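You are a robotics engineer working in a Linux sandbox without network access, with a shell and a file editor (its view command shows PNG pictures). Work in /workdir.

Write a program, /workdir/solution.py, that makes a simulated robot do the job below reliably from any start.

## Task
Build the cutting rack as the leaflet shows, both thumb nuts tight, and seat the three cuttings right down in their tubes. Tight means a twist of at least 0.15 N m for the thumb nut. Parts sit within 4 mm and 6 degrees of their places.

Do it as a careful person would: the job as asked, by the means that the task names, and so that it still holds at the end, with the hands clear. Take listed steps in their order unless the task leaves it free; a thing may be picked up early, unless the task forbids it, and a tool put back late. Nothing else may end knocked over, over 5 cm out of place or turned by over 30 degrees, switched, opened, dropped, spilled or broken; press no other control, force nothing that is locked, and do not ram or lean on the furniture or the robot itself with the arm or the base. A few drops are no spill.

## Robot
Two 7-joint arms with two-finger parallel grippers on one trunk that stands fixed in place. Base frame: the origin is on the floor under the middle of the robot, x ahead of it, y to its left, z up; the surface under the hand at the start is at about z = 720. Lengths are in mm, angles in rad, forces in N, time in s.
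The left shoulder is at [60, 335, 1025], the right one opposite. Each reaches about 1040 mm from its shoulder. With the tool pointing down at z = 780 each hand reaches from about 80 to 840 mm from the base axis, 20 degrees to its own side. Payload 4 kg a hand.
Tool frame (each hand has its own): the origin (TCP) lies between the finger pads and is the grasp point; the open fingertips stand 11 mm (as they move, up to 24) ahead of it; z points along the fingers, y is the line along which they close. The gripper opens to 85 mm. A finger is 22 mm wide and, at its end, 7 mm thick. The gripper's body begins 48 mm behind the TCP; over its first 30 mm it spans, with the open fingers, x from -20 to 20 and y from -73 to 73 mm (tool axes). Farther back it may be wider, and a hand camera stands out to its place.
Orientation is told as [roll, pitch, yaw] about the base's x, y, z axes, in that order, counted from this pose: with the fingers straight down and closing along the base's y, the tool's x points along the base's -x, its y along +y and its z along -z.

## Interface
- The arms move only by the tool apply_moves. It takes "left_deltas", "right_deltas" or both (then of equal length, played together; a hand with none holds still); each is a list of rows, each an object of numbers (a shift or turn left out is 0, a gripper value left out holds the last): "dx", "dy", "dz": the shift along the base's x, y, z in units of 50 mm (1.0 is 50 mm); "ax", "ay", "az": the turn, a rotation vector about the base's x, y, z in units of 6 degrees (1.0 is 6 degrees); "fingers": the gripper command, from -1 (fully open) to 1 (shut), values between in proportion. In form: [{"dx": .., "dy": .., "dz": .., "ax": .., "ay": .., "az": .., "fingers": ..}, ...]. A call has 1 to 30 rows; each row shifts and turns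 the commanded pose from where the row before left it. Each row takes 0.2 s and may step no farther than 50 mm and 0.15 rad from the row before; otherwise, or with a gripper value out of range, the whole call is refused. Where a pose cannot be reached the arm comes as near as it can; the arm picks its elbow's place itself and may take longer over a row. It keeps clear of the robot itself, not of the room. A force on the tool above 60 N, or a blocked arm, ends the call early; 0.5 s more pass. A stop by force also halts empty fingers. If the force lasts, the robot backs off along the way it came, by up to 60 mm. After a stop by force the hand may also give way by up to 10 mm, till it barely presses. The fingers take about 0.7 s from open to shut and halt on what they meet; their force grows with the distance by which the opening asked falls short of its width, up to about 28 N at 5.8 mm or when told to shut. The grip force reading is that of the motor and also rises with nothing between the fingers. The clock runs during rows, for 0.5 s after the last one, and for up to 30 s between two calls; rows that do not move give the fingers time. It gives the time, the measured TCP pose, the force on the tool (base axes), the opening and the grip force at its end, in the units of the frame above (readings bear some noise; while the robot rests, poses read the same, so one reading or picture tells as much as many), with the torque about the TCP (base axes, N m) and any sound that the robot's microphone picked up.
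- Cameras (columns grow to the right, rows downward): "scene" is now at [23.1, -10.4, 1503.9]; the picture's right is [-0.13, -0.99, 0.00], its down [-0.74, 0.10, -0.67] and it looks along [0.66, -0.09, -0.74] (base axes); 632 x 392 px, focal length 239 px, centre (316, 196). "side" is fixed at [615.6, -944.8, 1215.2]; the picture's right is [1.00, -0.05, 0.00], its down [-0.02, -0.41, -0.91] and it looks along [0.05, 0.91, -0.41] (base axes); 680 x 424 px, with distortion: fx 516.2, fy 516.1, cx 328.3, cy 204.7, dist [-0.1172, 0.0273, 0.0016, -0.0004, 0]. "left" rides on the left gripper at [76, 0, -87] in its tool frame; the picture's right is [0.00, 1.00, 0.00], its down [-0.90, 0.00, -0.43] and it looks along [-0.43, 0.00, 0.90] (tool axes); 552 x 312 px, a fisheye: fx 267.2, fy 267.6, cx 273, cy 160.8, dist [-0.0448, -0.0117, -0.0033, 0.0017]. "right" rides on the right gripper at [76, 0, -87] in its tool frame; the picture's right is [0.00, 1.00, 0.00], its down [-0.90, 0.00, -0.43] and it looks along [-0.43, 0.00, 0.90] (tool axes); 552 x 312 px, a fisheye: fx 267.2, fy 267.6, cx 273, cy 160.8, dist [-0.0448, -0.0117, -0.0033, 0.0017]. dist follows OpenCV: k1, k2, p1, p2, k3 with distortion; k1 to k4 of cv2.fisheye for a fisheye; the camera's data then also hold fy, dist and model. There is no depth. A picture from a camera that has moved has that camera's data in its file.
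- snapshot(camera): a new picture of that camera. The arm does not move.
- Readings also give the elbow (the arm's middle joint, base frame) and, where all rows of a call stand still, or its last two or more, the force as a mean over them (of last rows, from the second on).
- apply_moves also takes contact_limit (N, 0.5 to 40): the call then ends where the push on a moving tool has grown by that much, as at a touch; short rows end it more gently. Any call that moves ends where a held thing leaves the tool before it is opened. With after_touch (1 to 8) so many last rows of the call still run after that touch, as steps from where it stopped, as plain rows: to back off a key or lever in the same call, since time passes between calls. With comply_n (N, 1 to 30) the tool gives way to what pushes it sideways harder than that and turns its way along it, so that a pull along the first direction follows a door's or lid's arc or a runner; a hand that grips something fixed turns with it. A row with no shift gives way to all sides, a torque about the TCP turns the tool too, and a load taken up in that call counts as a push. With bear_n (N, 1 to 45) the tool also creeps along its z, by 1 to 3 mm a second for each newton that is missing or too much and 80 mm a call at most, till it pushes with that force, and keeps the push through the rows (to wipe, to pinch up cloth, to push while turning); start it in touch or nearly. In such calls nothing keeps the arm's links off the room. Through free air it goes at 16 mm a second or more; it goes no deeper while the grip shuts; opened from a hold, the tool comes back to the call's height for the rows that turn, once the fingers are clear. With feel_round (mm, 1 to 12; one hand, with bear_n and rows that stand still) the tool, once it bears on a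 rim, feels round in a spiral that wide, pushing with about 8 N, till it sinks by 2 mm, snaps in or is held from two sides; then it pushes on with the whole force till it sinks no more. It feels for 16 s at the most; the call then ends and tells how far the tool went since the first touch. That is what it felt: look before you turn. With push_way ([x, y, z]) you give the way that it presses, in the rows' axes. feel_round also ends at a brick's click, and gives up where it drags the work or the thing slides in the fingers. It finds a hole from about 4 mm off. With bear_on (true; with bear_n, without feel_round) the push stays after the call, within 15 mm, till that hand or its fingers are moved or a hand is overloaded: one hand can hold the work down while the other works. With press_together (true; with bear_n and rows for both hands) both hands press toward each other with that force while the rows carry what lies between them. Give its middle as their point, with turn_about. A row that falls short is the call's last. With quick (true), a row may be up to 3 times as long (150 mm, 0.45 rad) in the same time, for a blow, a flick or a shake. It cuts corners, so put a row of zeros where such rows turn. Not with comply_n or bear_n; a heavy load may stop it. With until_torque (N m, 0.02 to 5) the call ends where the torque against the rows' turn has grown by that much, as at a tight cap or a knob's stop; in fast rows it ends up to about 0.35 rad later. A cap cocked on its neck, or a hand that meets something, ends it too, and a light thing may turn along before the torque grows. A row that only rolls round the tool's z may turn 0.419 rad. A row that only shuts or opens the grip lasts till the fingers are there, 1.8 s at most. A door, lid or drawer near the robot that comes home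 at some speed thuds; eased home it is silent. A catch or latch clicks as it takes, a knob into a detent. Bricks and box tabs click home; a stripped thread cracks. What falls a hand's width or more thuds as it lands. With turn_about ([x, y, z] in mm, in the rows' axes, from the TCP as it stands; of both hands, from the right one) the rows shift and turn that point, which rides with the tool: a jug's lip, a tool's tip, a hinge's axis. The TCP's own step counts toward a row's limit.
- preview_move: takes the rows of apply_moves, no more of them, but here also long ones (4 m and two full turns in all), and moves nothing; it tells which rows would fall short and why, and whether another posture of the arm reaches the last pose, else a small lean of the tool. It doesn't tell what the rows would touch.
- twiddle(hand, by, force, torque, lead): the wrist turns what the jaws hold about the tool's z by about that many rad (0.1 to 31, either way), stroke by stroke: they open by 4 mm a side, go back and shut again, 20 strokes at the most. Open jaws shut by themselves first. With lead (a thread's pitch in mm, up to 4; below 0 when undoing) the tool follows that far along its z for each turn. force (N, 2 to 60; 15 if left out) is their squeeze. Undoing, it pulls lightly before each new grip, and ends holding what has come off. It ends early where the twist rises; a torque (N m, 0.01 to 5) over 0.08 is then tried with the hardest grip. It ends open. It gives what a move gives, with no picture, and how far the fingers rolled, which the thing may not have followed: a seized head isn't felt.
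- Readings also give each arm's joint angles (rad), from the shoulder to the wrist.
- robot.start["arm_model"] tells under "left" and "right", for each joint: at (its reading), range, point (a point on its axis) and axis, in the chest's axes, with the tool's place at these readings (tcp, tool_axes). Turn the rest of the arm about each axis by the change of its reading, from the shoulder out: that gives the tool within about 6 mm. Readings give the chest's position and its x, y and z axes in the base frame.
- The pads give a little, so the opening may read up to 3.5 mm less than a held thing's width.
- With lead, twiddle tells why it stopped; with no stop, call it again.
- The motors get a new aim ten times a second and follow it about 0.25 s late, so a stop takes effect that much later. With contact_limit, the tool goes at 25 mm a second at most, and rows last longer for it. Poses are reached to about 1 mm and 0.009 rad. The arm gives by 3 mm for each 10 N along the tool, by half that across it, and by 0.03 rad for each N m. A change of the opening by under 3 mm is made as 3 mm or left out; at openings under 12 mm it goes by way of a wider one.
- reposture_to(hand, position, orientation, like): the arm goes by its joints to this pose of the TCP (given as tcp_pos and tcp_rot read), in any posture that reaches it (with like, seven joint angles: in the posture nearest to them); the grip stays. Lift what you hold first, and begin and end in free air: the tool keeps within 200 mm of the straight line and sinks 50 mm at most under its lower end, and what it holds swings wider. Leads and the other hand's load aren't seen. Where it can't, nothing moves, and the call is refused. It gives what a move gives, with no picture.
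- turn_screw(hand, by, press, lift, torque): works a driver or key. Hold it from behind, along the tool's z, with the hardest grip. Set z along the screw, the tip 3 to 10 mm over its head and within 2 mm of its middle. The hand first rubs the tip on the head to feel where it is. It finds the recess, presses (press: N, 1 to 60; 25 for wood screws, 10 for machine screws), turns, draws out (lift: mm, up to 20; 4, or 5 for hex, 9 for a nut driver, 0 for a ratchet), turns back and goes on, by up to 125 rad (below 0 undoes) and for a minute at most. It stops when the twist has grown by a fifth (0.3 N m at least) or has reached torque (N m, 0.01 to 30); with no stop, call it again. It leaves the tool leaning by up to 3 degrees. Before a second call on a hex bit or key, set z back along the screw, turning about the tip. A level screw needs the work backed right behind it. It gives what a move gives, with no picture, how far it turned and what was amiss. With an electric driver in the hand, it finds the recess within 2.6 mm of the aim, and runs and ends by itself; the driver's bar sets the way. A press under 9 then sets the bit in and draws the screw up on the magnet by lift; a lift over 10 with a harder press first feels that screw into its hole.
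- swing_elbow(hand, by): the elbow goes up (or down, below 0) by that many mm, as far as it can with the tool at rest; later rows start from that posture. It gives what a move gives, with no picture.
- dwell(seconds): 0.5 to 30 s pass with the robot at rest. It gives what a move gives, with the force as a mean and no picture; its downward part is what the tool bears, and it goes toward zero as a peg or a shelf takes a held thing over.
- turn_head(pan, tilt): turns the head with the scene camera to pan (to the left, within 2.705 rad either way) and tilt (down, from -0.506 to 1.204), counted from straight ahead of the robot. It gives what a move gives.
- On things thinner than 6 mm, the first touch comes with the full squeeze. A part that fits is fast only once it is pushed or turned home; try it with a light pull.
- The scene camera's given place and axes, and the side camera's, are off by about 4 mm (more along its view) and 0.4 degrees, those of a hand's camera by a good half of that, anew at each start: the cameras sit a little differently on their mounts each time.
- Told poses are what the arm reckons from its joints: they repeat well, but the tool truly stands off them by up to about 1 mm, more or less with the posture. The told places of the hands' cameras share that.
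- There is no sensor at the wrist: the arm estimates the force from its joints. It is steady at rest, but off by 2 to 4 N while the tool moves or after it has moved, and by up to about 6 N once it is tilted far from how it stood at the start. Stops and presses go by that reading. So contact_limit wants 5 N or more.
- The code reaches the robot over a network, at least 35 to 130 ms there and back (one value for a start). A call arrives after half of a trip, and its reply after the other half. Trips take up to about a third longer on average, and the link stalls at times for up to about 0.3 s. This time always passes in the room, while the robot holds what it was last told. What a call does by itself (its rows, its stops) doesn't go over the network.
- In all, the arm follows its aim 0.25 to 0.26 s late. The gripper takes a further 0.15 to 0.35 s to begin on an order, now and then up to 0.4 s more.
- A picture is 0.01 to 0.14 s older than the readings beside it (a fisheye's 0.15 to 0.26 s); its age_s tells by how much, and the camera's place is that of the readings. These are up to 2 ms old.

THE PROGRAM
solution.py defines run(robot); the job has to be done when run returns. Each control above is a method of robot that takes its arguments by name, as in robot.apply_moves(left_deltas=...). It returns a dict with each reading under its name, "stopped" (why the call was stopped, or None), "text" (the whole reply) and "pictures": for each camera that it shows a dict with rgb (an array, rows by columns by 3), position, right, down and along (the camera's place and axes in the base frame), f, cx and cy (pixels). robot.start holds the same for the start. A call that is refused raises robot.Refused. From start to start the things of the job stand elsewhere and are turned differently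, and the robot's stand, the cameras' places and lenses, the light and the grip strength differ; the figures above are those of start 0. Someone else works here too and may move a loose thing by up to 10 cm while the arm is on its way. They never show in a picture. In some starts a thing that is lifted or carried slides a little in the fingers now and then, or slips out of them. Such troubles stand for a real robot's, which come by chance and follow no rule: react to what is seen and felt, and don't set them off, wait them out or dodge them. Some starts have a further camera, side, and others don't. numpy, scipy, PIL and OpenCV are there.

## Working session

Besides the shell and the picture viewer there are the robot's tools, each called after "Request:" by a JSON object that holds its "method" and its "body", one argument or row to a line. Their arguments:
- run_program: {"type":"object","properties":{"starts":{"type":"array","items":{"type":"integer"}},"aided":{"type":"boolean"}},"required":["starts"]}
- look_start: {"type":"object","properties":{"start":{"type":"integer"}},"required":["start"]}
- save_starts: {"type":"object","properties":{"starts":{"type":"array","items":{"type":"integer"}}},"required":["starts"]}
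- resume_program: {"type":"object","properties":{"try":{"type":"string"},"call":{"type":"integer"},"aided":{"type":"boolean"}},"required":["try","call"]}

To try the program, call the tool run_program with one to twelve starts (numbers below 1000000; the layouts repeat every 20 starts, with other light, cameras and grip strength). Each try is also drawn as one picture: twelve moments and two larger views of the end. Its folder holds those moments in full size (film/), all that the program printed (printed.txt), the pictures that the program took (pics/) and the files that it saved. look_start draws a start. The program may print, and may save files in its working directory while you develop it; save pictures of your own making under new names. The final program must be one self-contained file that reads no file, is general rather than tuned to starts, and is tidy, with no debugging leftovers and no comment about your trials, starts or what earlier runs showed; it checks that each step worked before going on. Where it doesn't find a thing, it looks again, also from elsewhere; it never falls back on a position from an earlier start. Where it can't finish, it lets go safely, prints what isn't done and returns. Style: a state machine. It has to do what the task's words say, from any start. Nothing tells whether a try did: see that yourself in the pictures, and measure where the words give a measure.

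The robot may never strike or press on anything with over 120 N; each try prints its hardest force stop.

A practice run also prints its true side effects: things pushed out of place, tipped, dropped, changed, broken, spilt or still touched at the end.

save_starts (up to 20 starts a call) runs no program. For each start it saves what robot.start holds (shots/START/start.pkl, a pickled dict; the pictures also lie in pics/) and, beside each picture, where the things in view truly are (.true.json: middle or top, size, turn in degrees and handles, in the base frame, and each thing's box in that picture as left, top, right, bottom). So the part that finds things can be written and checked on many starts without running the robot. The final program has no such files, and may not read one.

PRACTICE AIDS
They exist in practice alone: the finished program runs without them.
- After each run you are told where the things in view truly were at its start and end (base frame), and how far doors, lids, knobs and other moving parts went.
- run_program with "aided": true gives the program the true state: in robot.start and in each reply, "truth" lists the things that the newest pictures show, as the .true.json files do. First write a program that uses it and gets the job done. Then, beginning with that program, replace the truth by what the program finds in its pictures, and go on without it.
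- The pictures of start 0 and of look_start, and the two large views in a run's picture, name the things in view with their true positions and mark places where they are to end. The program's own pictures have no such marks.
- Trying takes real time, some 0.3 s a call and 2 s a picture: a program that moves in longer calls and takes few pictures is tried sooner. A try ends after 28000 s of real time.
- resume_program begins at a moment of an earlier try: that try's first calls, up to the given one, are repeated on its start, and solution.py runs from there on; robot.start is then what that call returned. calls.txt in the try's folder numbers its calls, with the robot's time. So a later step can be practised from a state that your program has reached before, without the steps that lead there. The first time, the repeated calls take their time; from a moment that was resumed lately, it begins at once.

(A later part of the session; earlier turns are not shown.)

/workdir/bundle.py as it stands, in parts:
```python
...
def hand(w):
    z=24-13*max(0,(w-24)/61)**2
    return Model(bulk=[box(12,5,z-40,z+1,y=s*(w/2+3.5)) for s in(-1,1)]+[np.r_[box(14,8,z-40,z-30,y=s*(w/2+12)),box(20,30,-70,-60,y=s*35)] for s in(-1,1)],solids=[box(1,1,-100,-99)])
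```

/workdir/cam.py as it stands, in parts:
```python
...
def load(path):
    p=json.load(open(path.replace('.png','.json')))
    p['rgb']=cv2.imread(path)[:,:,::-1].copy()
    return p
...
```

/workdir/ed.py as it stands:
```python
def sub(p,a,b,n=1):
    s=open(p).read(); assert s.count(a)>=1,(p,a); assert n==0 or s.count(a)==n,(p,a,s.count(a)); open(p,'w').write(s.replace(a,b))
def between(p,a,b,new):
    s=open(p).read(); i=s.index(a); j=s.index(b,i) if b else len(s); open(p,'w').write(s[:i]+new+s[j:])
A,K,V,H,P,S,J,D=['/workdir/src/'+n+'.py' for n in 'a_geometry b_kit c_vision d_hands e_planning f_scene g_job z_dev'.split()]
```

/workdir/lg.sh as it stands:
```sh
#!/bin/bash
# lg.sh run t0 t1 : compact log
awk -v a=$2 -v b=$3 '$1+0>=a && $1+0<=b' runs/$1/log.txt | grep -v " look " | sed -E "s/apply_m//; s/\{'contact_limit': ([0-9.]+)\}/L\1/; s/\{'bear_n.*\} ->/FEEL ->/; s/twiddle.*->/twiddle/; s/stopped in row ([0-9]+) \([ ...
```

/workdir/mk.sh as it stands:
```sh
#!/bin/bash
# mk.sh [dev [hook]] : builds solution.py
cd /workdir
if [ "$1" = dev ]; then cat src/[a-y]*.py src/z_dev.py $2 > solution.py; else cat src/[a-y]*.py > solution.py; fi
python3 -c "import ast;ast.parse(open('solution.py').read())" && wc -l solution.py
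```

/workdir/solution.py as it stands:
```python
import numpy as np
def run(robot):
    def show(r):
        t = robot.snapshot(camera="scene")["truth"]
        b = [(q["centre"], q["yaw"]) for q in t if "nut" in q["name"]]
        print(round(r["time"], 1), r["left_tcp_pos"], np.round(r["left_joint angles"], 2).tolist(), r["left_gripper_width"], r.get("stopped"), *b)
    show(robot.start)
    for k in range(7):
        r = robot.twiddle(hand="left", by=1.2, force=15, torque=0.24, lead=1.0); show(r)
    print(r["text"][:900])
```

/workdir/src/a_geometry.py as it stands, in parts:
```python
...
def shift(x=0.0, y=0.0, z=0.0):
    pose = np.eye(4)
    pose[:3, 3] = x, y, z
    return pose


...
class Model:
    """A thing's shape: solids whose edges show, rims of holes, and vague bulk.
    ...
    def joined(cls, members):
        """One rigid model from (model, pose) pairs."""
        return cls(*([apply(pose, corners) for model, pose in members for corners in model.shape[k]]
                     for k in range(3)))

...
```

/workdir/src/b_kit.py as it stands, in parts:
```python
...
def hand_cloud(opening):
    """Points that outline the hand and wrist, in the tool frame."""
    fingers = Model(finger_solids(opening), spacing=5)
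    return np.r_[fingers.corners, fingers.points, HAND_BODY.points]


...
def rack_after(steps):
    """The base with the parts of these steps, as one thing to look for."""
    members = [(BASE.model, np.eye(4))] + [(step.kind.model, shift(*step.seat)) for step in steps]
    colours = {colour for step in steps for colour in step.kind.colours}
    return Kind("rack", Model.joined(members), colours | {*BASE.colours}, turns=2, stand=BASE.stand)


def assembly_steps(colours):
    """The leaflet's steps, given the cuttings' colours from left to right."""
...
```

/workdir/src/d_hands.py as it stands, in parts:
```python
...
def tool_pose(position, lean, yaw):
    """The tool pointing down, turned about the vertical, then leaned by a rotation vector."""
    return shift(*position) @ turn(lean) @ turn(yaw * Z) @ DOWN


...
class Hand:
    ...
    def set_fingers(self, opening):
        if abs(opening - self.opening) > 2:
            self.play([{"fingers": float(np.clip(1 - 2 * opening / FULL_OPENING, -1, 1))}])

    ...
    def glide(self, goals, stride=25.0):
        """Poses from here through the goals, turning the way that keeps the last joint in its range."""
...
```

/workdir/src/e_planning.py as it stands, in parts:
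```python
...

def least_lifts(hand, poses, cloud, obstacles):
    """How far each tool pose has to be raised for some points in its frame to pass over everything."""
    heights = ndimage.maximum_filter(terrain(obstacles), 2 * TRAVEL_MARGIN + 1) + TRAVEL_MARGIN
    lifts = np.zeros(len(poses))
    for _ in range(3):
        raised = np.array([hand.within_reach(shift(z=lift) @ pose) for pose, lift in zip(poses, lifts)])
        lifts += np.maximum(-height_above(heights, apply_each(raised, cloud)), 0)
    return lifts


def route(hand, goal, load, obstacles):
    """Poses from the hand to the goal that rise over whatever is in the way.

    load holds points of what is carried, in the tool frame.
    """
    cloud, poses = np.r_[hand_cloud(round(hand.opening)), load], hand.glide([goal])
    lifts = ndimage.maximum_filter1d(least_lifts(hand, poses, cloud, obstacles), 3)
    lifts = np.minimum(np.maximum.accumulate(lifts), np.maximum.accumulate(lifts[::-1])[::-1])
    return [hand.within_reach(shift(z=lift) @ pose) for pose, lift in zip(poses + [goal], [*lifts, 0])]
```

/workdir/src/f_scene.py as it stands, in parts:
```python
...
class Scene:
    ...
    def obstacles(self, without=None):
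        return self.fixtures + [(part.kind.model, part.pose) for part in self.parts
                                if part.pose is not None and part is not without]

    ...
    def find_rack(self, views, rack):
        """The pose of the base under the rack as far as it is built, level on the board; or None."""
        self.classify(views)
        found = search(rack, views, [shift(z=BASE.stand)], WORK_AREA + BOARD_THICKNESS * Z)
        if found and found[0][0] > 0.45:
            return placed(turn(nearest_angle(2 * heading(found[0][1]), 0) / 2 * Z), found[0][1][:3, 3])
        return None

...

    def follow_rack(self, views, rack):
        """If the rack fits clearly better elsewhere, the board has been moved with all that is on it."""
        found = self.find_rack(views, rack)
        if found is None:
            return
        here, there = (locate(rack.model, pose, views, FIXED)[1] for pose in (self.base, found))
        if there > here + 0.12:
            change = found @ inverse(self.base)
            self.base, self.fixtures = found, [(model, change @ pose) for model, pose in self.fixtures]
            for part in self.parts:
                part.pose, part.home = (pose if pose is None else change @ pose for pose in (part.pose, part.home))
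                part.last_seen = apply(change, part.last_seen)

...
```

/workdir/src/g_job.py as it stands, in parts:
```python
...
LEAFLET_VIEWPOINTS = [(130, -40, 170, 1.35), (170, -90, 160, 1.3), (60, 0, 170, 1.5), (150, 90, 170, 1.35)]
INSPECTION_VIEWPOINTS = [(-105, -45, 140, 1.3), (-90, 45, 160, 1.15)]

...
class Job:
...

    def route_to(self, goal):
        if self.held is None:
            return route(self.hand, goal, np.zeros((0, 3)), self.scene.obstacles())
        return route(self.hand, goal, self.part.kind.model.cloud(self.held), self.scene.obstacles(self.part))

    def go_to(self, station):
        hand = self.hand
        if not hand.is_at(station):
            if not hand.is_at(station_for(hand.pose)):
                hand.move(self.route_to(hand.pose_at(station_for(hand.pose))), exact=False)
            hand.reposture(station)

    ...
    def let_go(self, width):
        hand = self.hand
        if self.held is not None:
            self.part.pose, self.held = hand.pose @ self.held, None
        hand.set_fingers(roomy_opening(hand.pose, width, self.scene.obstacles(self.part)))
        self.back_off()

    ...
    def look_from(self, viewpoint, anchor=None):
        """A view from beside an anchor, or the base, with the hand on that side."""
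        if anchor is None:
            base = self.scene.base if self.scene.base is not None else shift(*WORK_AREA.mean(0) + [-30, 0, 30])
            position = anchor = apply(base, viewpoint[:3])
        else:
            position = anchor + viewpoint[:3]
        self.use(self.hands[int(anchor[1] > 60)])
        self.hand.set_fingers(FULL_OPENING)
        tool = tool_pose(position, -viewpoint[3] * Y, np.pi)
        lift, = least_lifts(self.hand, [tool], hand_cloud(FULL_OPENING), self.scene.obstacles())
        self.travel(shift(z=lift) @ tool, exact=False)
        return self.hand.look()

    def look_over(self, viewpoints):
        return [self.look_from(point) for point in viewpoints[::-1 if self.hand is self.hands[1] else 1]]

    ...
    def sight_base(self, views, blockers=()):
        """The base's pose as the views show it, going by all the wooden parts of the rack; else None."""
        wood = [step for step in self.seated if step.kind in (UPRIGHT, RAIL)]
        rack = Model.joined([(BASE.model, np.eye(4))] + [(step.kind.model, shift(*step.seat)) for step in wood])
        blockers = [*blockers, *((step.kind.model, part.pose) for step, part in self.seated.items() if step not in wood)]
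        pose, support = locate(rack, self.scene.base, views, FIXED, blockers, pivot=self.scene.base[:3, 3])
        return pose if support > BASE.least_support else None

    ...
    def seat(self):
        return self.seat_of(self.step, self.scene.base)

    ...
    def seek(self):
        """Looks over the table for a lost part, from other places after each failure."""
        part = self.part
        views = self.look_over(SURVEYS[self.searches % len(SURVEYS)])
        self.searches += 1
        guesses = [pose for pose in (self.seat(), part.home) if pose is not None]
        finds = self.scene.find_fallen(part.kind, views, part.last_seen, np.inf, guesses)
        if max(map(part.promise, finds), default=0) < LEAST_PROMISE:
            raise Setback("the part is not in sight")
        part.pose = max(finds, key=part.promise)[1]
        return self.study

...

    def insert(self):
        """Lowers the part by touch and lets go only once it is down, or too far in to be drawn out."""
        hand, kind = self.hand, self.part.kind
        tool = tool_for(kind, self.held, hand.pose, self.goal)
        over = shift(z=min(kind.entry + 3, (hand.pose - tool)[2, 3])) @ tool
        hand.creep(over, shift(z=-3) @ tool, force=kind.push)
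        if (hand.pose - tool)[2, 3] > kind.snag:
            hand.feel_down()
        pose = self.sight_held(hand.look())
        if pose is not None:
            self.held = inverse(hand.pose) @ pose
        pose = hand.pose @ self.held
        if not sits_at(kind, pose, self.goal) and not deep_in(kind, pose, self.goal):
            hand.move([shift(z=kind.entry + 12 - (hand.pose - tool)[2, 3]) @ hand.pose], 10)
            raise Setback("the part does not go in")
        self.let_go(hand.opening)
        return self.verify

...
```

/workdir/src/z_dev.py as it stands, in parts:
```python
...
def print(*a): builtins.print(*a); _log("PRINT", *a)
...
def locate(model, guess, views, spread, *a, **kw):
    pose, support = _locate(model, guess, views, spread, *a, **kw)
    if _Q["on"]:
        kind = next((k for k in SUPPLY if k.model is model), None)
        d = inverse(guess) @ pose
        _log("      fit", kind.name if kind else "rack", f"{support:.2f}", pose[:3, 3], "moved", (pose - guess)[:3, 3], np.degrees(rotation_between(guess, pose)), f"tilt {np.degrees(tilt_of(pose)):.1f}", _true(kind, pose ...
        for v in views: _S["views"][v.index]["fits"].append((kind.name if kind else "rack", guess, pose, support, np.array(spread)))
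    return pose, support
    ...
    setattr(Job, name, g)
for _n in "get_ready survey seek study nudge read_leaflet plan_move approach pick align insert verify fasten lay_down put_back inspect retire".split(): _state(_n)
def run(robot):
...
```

```bash
cd /workdir && cat > /tmp/e6.py <<'EOF'
import sys; sys.path.insert(0,'/workdir')
from ed import *
between(S,"    def follow_rack","            change = found",'''    def follow_rack(self, views, rack):
        """If the rack is no longer where it was, takes the board to have been moved with all that is on it."""
        in_place = locate(rack.model, self.base, views, FIXED)[1] > 0.55
        found = None if in_place else self.find_rack(views, rack)
        if found is not None:
''')
between(J,"    def route_to","    def go_to",'''    def load(self):
        """Points of the carried part in the tool frame, and what is in the way of it and of the hand."""
        if self.held is None:
            return np.zeros((0, 3)), self.scene.obstacles()
        return self.part.kind.model.cloud(self.held), self.scene.obstacles(self.part)

    def route_to(self, goal):
        return route(self.hand, goal, *self.load())

''')
sub(J,'''        """A view from beside an anchor, or the base, with the hand on that side."""''','''        """A view from beside an anchor, or the base, with the hand on that side unless a part is being carried."""''')
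sub(J,'''        self.use(self.hands[int(anchor[1] > 60)])
        self.hand.set_fingers(FULL_OPENING)
        tool = tool_pose(position, -viewpoint[3] * Y, np.pi)
        lift, = least_lifts(self.hand, [tool], hand_cloud(FULL_OPENING), self.scene.obstacles())
''','''        if self.held is None:
            self.use(self.hands[int(anchor[1] > 60)])
            self.hand.set_fingers(FULL_OPENING)
        tool = tool_pose(position, -viewpoint[3] * Y, np.pi)
        lift, = least_lifts(self.hand, [tool], *self.load())
''')
sub(P,'''def least_lifts(hand, poses, cloud, obstacles):
    """How far each tool pose has to be raised for some points in its frame to pass over everything."""
''','''def least_lifts(hand, poses, load, obstacles):
    """How far each tool pose has to be raised for the hand and its load, points in its frame, to clear everything."""
    cloud = np.r_[hand_cloud(round(hand.opening)), load]
''')
between(P,'''    """Poses from the hand to the goal that rise''',"    lifts = np.minimum(",'''    """Poses from the hand to the goal that rise over whatever is in the way."""
    poses = hand.glide([goal])
    lifts = ndimage.maximum_filter1d(least_lifts(hand, poses, load, obstacles), 3)
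''')
sub(J,'''        self.searches += 1
''','''        self.searches += 1
        self.scene.follow_rack(views, rack_after(self.seated))
''')
sub(J,'''    def insert(self):''','''    def reorient(self):
        """Looks for the rack from higher up, with the part in hand."""
        self.scene.follow_rack(self.look_over(RACK_VIEWPOINTS), rack_after(self.seated))
        self.goal = self.seat()
        return self.align

    def insert(self):''')
sub(J,"INSPECTION_VIEWPOINTS =","RACK_VIEWPOINTS = [(-110, y, 200, 0.6) for y in (-70, 70)]\nINSPECTION_VIEWPOINTS =")
sub(J,'''        if self.held is not None:
            return self.align if self.setbacks[self.step] % 4 and state != self.lay_down else self.put_back
''','''        if self.held is not None:
            remedies = (self.put_back, self.align, self.reorient, self.align)
            return self.put_back if state == self.lay_down else remedies[self.setbacks[self.step] % 4]
''')
sub(J,'''        rack = Model.joined([(BASE.model, np.eye(4))] + [(step.kind.model, shift(*step.seat)) for step in wood])
''','')
sub(J,"locate(rack, self.scene.base, views, FIXED, blockers,","locate(rack_after(wood).model, self.scene.base, views, FIXED, blockers,")
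sub(D,"approach pick align","approach pick align reorient")
EOF
python3 /tmp/e6.py && ./mk.sh dev && python3 - <<'EOF'
import sys,time; sys.path.insert(0,'/workdir')
from dv import *
st=assembly_steps(['green','pink','yellow'])
t=time.time(); rack_after(st[:3]); print(time.time()-t)
EOF
grep -n "can't both" -B12 runs/035_start26/log.txt | grep -E "fit|look" | cut -c1-200 | tail -5;  grep -n "does not sit" -B7 runs/035_start25/log.txt | cut -c1-220
```

```text
1916 solution.py
0.1368391513824463
699-1218.4       fit yellow cutting 0.81 [ 613.2 -294.5  779.1] moved [-0.3  0.6 -0.5] [-0.  -0.2 -0.1] tilt 0.2 TRUE [615.0, -295.0, 780.0] err [-1.8  0.5  0.6] yaw -90.0 tilt 0
700-1218.4       fit yellow cutting 0.80 [ 613.  -294.4  779.2] moved [-0.4  0.7 -0.4] [-0.  -0.  -0.7] tilt 0.0 TRUE [615.0, -295.0, 780.0] err [-2.   0.6  0.7] yaw -90.0 tilt 0
707-1228.9     look 59 
708-1228.9       fit yellow cutting 0.38 [ 721.3 -121.6  909.6] moved [ 1.4 -0.2  3.6] [1.2 0.2 0. ] tilt 1.6 TRUE [723.0, -119.0, 910.0] err [-1.7 -2.7  1.1] yaw -34.0 tilt 9
709-1228.9       fit yellow cutting 0.34 [ 720.  -121.6  913.3] moved [ 0.2 -0.1  7.3] [  0.1 -10.6  -0.1] tilt 10.5 TRUE [723.0, -119.0, 910.0] err [-3.3 -2.6  4.7] yaw -34.0 tilt 9
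386- 918.3 VERIFY left tube
387- 918.3     look 38 
388- 918.3       fit rack 0.69 [717.8 -75.5 751.7] moved [-1.  -0.  -0.7] [-0.1 -0.4  0.7] tilt 0.4 
389- 918.3       fit tube 0.81 [718.8 -27.3 750.4] moved [1.4 2.2 3.8] [-0.4  0.2 -0. ] tilt 0.5 TRUE [716.0, -31.0, 797.0] err [ 2.7  4.1 -0.6] yaw -75.0 tilt 6
390- 918.3       fit tube 0.83 [717.8 -29.8 752.1] moved [ 0.4 -0.3  5.5] [-2.   0.8  0.2] tilt 2.1 TRUE [716.0, -31.0, 797.0] err [2.2 2.8 1.1] yaw -75.0 tilt 6
391- 918.3       fit tube 0.83 [717.3 -33.2 752.5] moved [-0.2  0.3  0.6] [-0.1 -0.   0.1] tilt 4.3 TRUE [716.0, -31.0, 797.0] err [1.9 1.2 1.4] yaw -75.0 tilt 6
392- 918.3       fit tube 0.84 [717.3 -33.5 752.7] moved [-0.2 -0.   0.8] [-0.3 -0.   0.2] tilt 4.5 TRUE [716.0, -31.0, 797.0] err [1.9 1.  1.6] yaw -75.0 tilt 6
393: 918.3 PRINT left tube: the part does not sit in its place
```

```bash
cd /workdir && W=215 ./lg.sh 035_start25 893 950 | cut -c1-215; for r in runs/035_start2[1248] runs/035_start32 runs/030_start2[379]; do grep -A3 "INSERT .* tube" $r/log.txt | grep -E "contact_limit|bear_n" | sed -E "s/.*-> \[ *([0-9.]+) +(-?[0-9.]+) +([0-9.]+) *\].*F (\[[^]]*\]).*/\3 \4/" | tr '\n' ' '; echo; done
```

```text
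 895.3 r 13 L7.0 -> [690.9 -292.5 835.1] f[47 12 -88] y-2.88 j[-0.3 -0.6 0.8 0.3 -0.5] w52.7 F [0.4, -0.2, 2.0] 
 897.2 r 1 -> [690.9 -292.6 835.3] f[47 12 -88] y-2.88 j[-0.3 -0.6 0.8 0.3 -0.5] w23.2 F [0.4, -0.3, 2.0] 
 897.2 ALIGN left tube
 901.2 r 16 -> [712.5 -32.9 942.8] f[42 24 -88] y-2.62 j[0. -0.8 0.8 0.8 -0.4] w23.2 F [1.0, -0.1, 1.1] 
 901.2 fit tube 0.85 [718.8 -29.1 839.7] moved [-0.6 -0.1 -2.2] [0. 0.1 0.1] tilt 0.1 TRUE [719.0, -29.0, 886.0] err [-0.2 -0.1 -0.3] yaw -75.0 tilt 0
 901.2 fit tube 0.85 [718.8 -29.1 839.5] moved [-0.6 -0.1 -2.4] [0. 0.1 0.1] tilt 0.1 TRUE [719.0, -29.0, 886.0] err [-0.2 -0.2 -0.5] yaw -75.0 tilt 0
 901.2 fit rack 0.61 [718.4 -76. 752.6] moved [-0.4 -0.6 0.3] [0. -0.1 0.3] tilt 0.1 
 902.6 r 3 -> [711. -33.5 936.2] f[42 24 -88] y-2.62 j[0. -0.8 0.8 0.8 -0.4] w23.2 F [0.1, -0.7, -0.2] 
 902.6 INSERT left tube
 906.0 r 30 L18.0 -> [712.9 -33.2 916.5] f[42 24 -87] y-2.62 j[0. -0.7 0.8 0.7 -0.4] w23.2 F [0.2, 1.9, 2.7] STOP14: the force on the tool changed by as much as was asked; the commanded pose now lies on the row's li
 915.3 r 2 FEEL -> [711.9 -30.2 854.2] f[43 19 -89] y-2.60 j[0.1 -0.6 0.8 0.6 -0.5] w23.2 F [1.2, -0.2, 3.0] STOP2: it sank and bears again, or is held from two sides; the commanded pose is now the measured one WENT
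 915.3 fit tube 0.88 [717.5 -33.5 751.9] moved [-1.7 -0.9 0.8] [-0.8 1.3 -0.1] tilt 4.2 TRUE [717.0, -31.0, 797.0] err [1.1 0.9 0.8] yaw -75.0 tilt 6
 915.3 fit tube 0.89 [717.3 -33.5 752. ] moved [-1.9 -0.9 0.9] [-0.8 1.4 -0.1] tilt 4.3 TRUE [717.0, -31.0, 797.0] err [1. 0.8 0.9] yaw -75.0 tilt 6
 916.9 r 1 -> [712. -30.3 854.2] f[42 19 -89] y-2.60 j[0.1 -0.6 0.8 0.6 -0.5] w32.4 F [1.6, 0.0, 2.6] 
 918.3 r 4 -> [693.4 -39. 894.4] f[42 19 -89] y-2.60 j[0.1 -0.6 0.8 0.7 -0.4] w32.4 F [2.3, 0.6, 0.0] 
 918.3 VERIFY left tube
 918.3 fit rack 0.69 [717.8 -75.5 751.7] moved [-1. -0. -0.7] [-0.1 -0.4 0.7] tilt 0.4 
 918.3 fit tube 0.81 [718.8 -27.3 750.4] moved [1.4 2.2 3.8] [-0.4 0.2 -0. ] tilt 0.5 TRUE [716.0, -31.0, 797.0] err [2.7 4.1 -0.6] yaw -75.0 tilt 6
 918.3 fit tube 0.83 [717.8 -29.8 752.1] moved [0.4 -0.3 5.5] [-2. 0.8 0.2] tilt 2.1 TRUE [716.0, -31.0, 797.0] err [2.2 2.8 1.1] yaw -75.0 tilt 6
 918.3 fit tube 0.83 [717.3 -33.2 752.5] moved [-0.2 0.3 0.6] [-0.1 -0. 0.1] tilt 4.3 TRUE [716.0, -31.0, 797.0] err [1.9 1.2 1.4] yaw -75.0 tilt 6
 918.3 fit tube 0.84 [717.3 -33.5 752.7] moved [-0.2 -0. 0.8] [-0.3 -0. 0.2] tilt 4.5 TRUE [716.0, -31.0, 797.0] err [1.9 1. 1.6] yaw -75.0 tilt 6
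 918.3 PRINT left tube: the part does not sit in its place
 918.3 PLAN_MOVE left tube
 918.3 plan right 0.05 [710.9 -30.3 852.8] [48. 22. -85.] [711.1 -33.9 847.4] [49. 28. -83.] w 24 goal [718.9 -29.5 747.3] ruled out [0, 0]
 918.3 APPROACH left tube
 920.4 r 4 -> [688.8 -40.3 890.6] f[48 22 -85] y-2.60 j[0.1 -0.6 0.9 0.5 -0.5] w32.4 F [1.3, 0.8, 1.8] 
 920.4 fit tube 0.88 [717. -33.6 751.9] moved [-0.3 -0.4 -0.7] [-0. 0. 0.1] tilt 4.3 TRUE [716.0, -31.0, 797.0] err [1.7 0.8 0.7] yaw -75.0 tilt 6
 920.4 fit tube 0.88 [717. -33.6 751.9] moved [-0.3 -0.5 -0.6] [-0. 0. 0.1] tilt 4.3 TRUE [716.0, -31.0, 797.0] err [1.7 0.8 0.8] yaw -75.0 tilt 6
 920.4 PICK left tube
 921.6 r 2 -> [694.3 -38.1 881.9] f[48 22 -85] y-2.60 j[0.1 -0.5 0.9 0.5 -0.6] w32.4 F [-0.3, 0.9, 1.4] 
 924.8 r 13 L7.0 -> [711.2 -31.2 851.7] f[48 22 -85] y-2.60 j[0.2 -0.5 0.9 0.5 -0.5] w32.4 F [0.6, 0.5, 1.8] 
 926.2 r 1 -> [711.1 -31.2 851.7] f[48 22 -85] y-2.60 j[0.2 -0.5 0.9 0.5 -0.5] w23.2 F [0.6, 0.5, 2.0] 
 926.2 INSERT left tube
 927.9 r 5 L18.0 -> [711.7 -33.6 848. ] f[49 29 -82] y-2.62 j[0.1 -0.5 0.9 0.4 -0.6] w23.2 F [-0.7, 0.3, 5.5] 
 927.9 fit tube 0.90 [719.2 -29. 748.2] moved [-0.3 -0.2 0.3] [-0.1 0.2 -0. ] tilt 0.2 TRUE [718.0, -30.0, 794.0] err [1.3 1. 0.2] yaw -75.0 tilt 2
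 927.9 fit tube 0.90 [715.7 -31. 748.2] moved [-3.8 -2.2 0.3] [-1.4 2.4 0. ] tilt 2.6 TRUE [718.0, -30.0, 794.0] err [-0.4 -0. 0.1] yaw -75.0 tilt 2
 929.7 r 1 -> [711.7 -33.8 847.9] f[49 29 -82] y-2.62 j[0.1 -0.5 0.9 0.3 -0.6] w32.4 F [0.2, 1.1, 1.7] 
 931.3 r 5 -> [688.7 -46.9 881.7] f[49 29 -82] y-2.62 j[0.1 -0.5 0.9 0.4 -0.6] w32.4 F [0.8, 2.4, 0.8] 
 931.3 MISS [-1. -0.2 -3.2] [0. 0. 0.]
 931.3 VERIFY left tube
 931.3 fit rack 0.67 [718.2 -75.8 752. ] moved [-0.6 -0.3 -0.4] [-0.1 -0.2 0.7] tilt 0.2 
 931.3 fit tube 0.89 [717.3 -30. 747.6] moved [-0.4 -0.3 0.8] [0.1 -0.1 0. ] tilt 0.3 TRUE [717.0, -30.0, 793.0] err [0.1 -0. 0.6] yaw -75.0 tilt 0
 931.3 fit tube 0.90 [717.5 -29.5 747.8] moved [-0.3 0.3 1. ] [0.4 -0.2 0.2] tilt 0.5 TRUE [717.0, -30.0, 793.0] err [0.2 0.2 0.8] yaw -75.0 tilt 0
 931.3 fit tube 0.89 [717.2 -29.7 747.8] moved [-2. -0.7 -0.3] [0.2 -0.4 0. ] tilt 0.3 TRUE [717.0, -30.0, 793.0] err [0. 0.2 0.8] yaw -75.0 tilt 0
 931.3 fit tube 0.89 [719.5 -29.2 747.7] moved [0.3 -0.3 -0.4] [0.4 -1.8 0.1] tilt 1.7 TRUE [717.0, -30.0, 793.0] err [1.2 0.4 0.7] yaw -75.0 tilt 0
 931.3 PLAN_MOVE middle tube
 931.3 plan right 0.06 [690.4 -359.1 833.9] [48. 0. -88.] [712.2 -79.3 848.3] [42. 24. -88.] w 24 goal [718.8 -75.5 747.3] ruled out [0, 0]
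 931.3 APPROACH middle tube
 933.1 r 1 -> [688.7 -46.6 881.5] f[49 28 -83] y-2.61 j[0.1 -0.5 0.9 0.4 -0.6] w52.4 F [0.7, 1.6, 1.3] 
 937.0 r 16 -> [669.2 -358.8 874.3] f[49 1 -87] y3.14 j[-0.4 -0.4 0.7 0.3 -0.6] w52.4 F [1.6, 3.4, 1.1] 
 937.0 fit tube 0.82 [697.9 -359.2 733. ] moved [-0.5 -0.2 0. ] [0. -0. 0.1] tilt 0.2 TRUE [698.0, -359.0, 778.0] err [-0.3 -0.3 1. ] yaw -90.0 tilt 0
 937.0 fit tube 0.82 [697.9 -359.2 733. ] moved [-0.5 -0.2 0. ] [0. -0. 0.1] tilt 0.2 TRUE [698.0, -359.0, 778.0] err [-0.3 -0.3 1. ] yaw -90.0 tilt 0
 937.0 PICK middle tube
 938.2 r 2 -> [673.2 -359.7 863.9] f[48 0 -88] y-3.14 j[-0.3 -0.4 0.7 0.3 -0.6] w52.4 F [0.4, 1.8, 1.5] 
 941.4 r 13 L7.0 -> [690.2 -358.7 834.6] f[48 0 -88] y-3.14 j[-0.3 -0.4 0.8 0.3 -0.6] w52.4 F [1.6, 0.9, 2.0] 
 943.4 r 1 -> [690.1 -359.5 834.2] f[48 1 -88] y-3.14 j[-0.3 -0.4 0.8 0.3 -0.6] w23.9 F [2.2, 2.5, 1.8] 
 943.4 ALIGN middle tube
 947.3 r 16 -> [712.2 -78.1 943. ] f[41 24 -88] y-2.62 j[-0. -0.7 0.7 0.7 -0.3] w23.9 F [1.6, -0.4, 1.4] 
 947.3 fit tube 0.86 [718.9 -74.5 841. ] moved [0.3 -0.3 -1. ] [-0.3 -0.2 -0.1] tilt 0.2 TRUE [719.0, -74.0, 887.0] err [-0.2 -0.3 0. ] yaw -61.0 tilt 0
 947.3 fit tube 0.86 [718.9 -74.5 841. ] moved [0.3 -0.3 -1.1] [-0.3 -0.2 -0.1] tilt 0.2 TRUE [719.0, -74.0, 887.0] err [-0.2 -0.3 -0. ] yaw -61.0 tilt 0
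 947.3 fit rack 0.64 [718.2 -75.4 751.8] moved [-0.6 0.1 -0.5] [-0. -0.1 0.6] tilt 0.1 
 948.8 r 3 -> [711.4 -80.2 934.5] f[41 24 -88] y-2.62 j[-0.1 -0.7 0.7 0.7 -0.3] w23.9 F [1.1, 0.2, 1.1] 
 948.8 INSERT middle tube
850.3 [-0.3, 2.1, 4.2] 850.3 [-0.1, 2.1, 3.9] 915.8 [1.1, 2.0, 0.4] 848.1 [-1.7, 0.4, 8.6] 849.7 [-1.8, 1.2, 5.5] 849.7 [-1.6, 1.3, 5.5] 
849.2 [-2.1, 0.1, -0.4] 849.2 [-3.2, -0.4, 3.1] 847.9 [-0.8, -0.5, 3.6] 847.9 [-0.6, -0.2, 3.1] 848.4 [-1.0, 1.1, 1.7] 848.3 [-1.9, 0.7, 5.0] 
848.6 [-4.8, -3.6, 5.5] 848.6 [-4.7, -3.5, 5.4] 850.2 [-1.9, -1.5, 0.4] 850.1 [-2.9, -1.8, 3.8] 849.6 [-5.3, -3.6, 4.1] 849.6 [-5.1, -3.5, 3.7] 
849.2 [2.6, 0.2, 0.1] 848.8 [2.4, -0.3, 2.0] 851. [1.3, -1.6, 4.6] 851. [1.4, -1.5, 4.7] 850.4 [2.3, 0.3, 1.9] 849.5 [0.8, -1.0, 6.6] 
848.9 [0.2, 1.7, 2.5] 848.8 [-1.0, 1.1, 6.0] 915.2 [1.4, -0.1, 2.5] 849.5 [0.9, 1.2, 2.2] 849.3 [1.2, 0.4, 1.7] 849.3 [0.1, 0.1, 5.4] 
849.2 [-2.2, -0.5, 0.5] 848.7 [-2.2, -0.4, 3.3] 850.5 [-1.8, 0.3, 0.1] 849.5 [-2.1, -0.3, 2.1] 848.1 [-1.9, -0.4, 3.8] 848.1 [-1.9, -0.7, 3.3] 
849.4 [0.3, -0.1, 3.9] 849.4 [0.3, -0.1, 4.3] 848.5 [-1.4, -0.8, 2.3] 848.5 [-1.3, -0.9, 2.3] 920.1 [-1.8, -0.3, -0.2] 847.1 [-7.4, -3.2, 10.2] 
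850.9 [-1.5, 0.0, 3.1] 850.7 [-1.0, 0.0, 3.1] 847.8 [-2.2, 0.5, 2.8] 847.8 [-2.3, 0.4, 3.0] 918.9 [-3.3, 0.0, -0.3] 852.1 [0.1, -0.4, -1.0] 
```

```bash
cd /workdir && ls && wc -l src/*.py && cat mk.sh && cat ed.py
```

```text
anom.py
bundle.py
cam.py
colset.py
dv.py
dw.py
ed.py
explib.py
hook_drop.py
hook_x.py
ins.sh
lg.sh
mk.sh
nutset.py
old
pics
rect.py
runs
shots
solution.py
src
st.sh
start0
t1.py
t10.py
t11.py
t12.py
t13.py
t14.py
t15.py
t2.py
t3.py
t4.py
t5.py
t6.py
t7.py
t8.py
t9.py
tw.sh
v
vl.py
  232 src/a_geometry.py
  258 src/b_kit.py
  340 src/c_vision.py
  200 src/d_hands.py
  141 src/e_planning.py
  133 src/f_scene.py
  496 src/g_job.py
  116 src/z_dev.py
 1916 total
#!/bin/bash
# mk.sh [dev [hook]] : builds solution.py
cd /workdir
if [ "$1" = dev ]; then cat src/[a-y]*.py src/z_dev.py $2 > solution.py; else cat src/[a-y]*.py > solution.py; fi
python3 -c "import ast;ast.parse(open('solution.py').read())" && wc -l solution.py
def sub(p,a,b,n=1):
    s=open(p).read(); assert s.count(a)>=1,(p,a); assert n==0 or s.count(a)==n,(p,a,s.count(a)); open(p,'w').write(s.replace(a,b))
def between(p,a,b,new):
    s=open(p).read(); i=s.index(a); j=s.index(b,i) if b else len(s); open(p,'w').write(s[:i]+new+s[j:])
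A,K,V,H,P,S,J,D=['/workdir/src/'+n+'.py' for n in 'a_geometry b_kit c_vision d_hands e_planning f_scene g_job z_dev'.split()]
```

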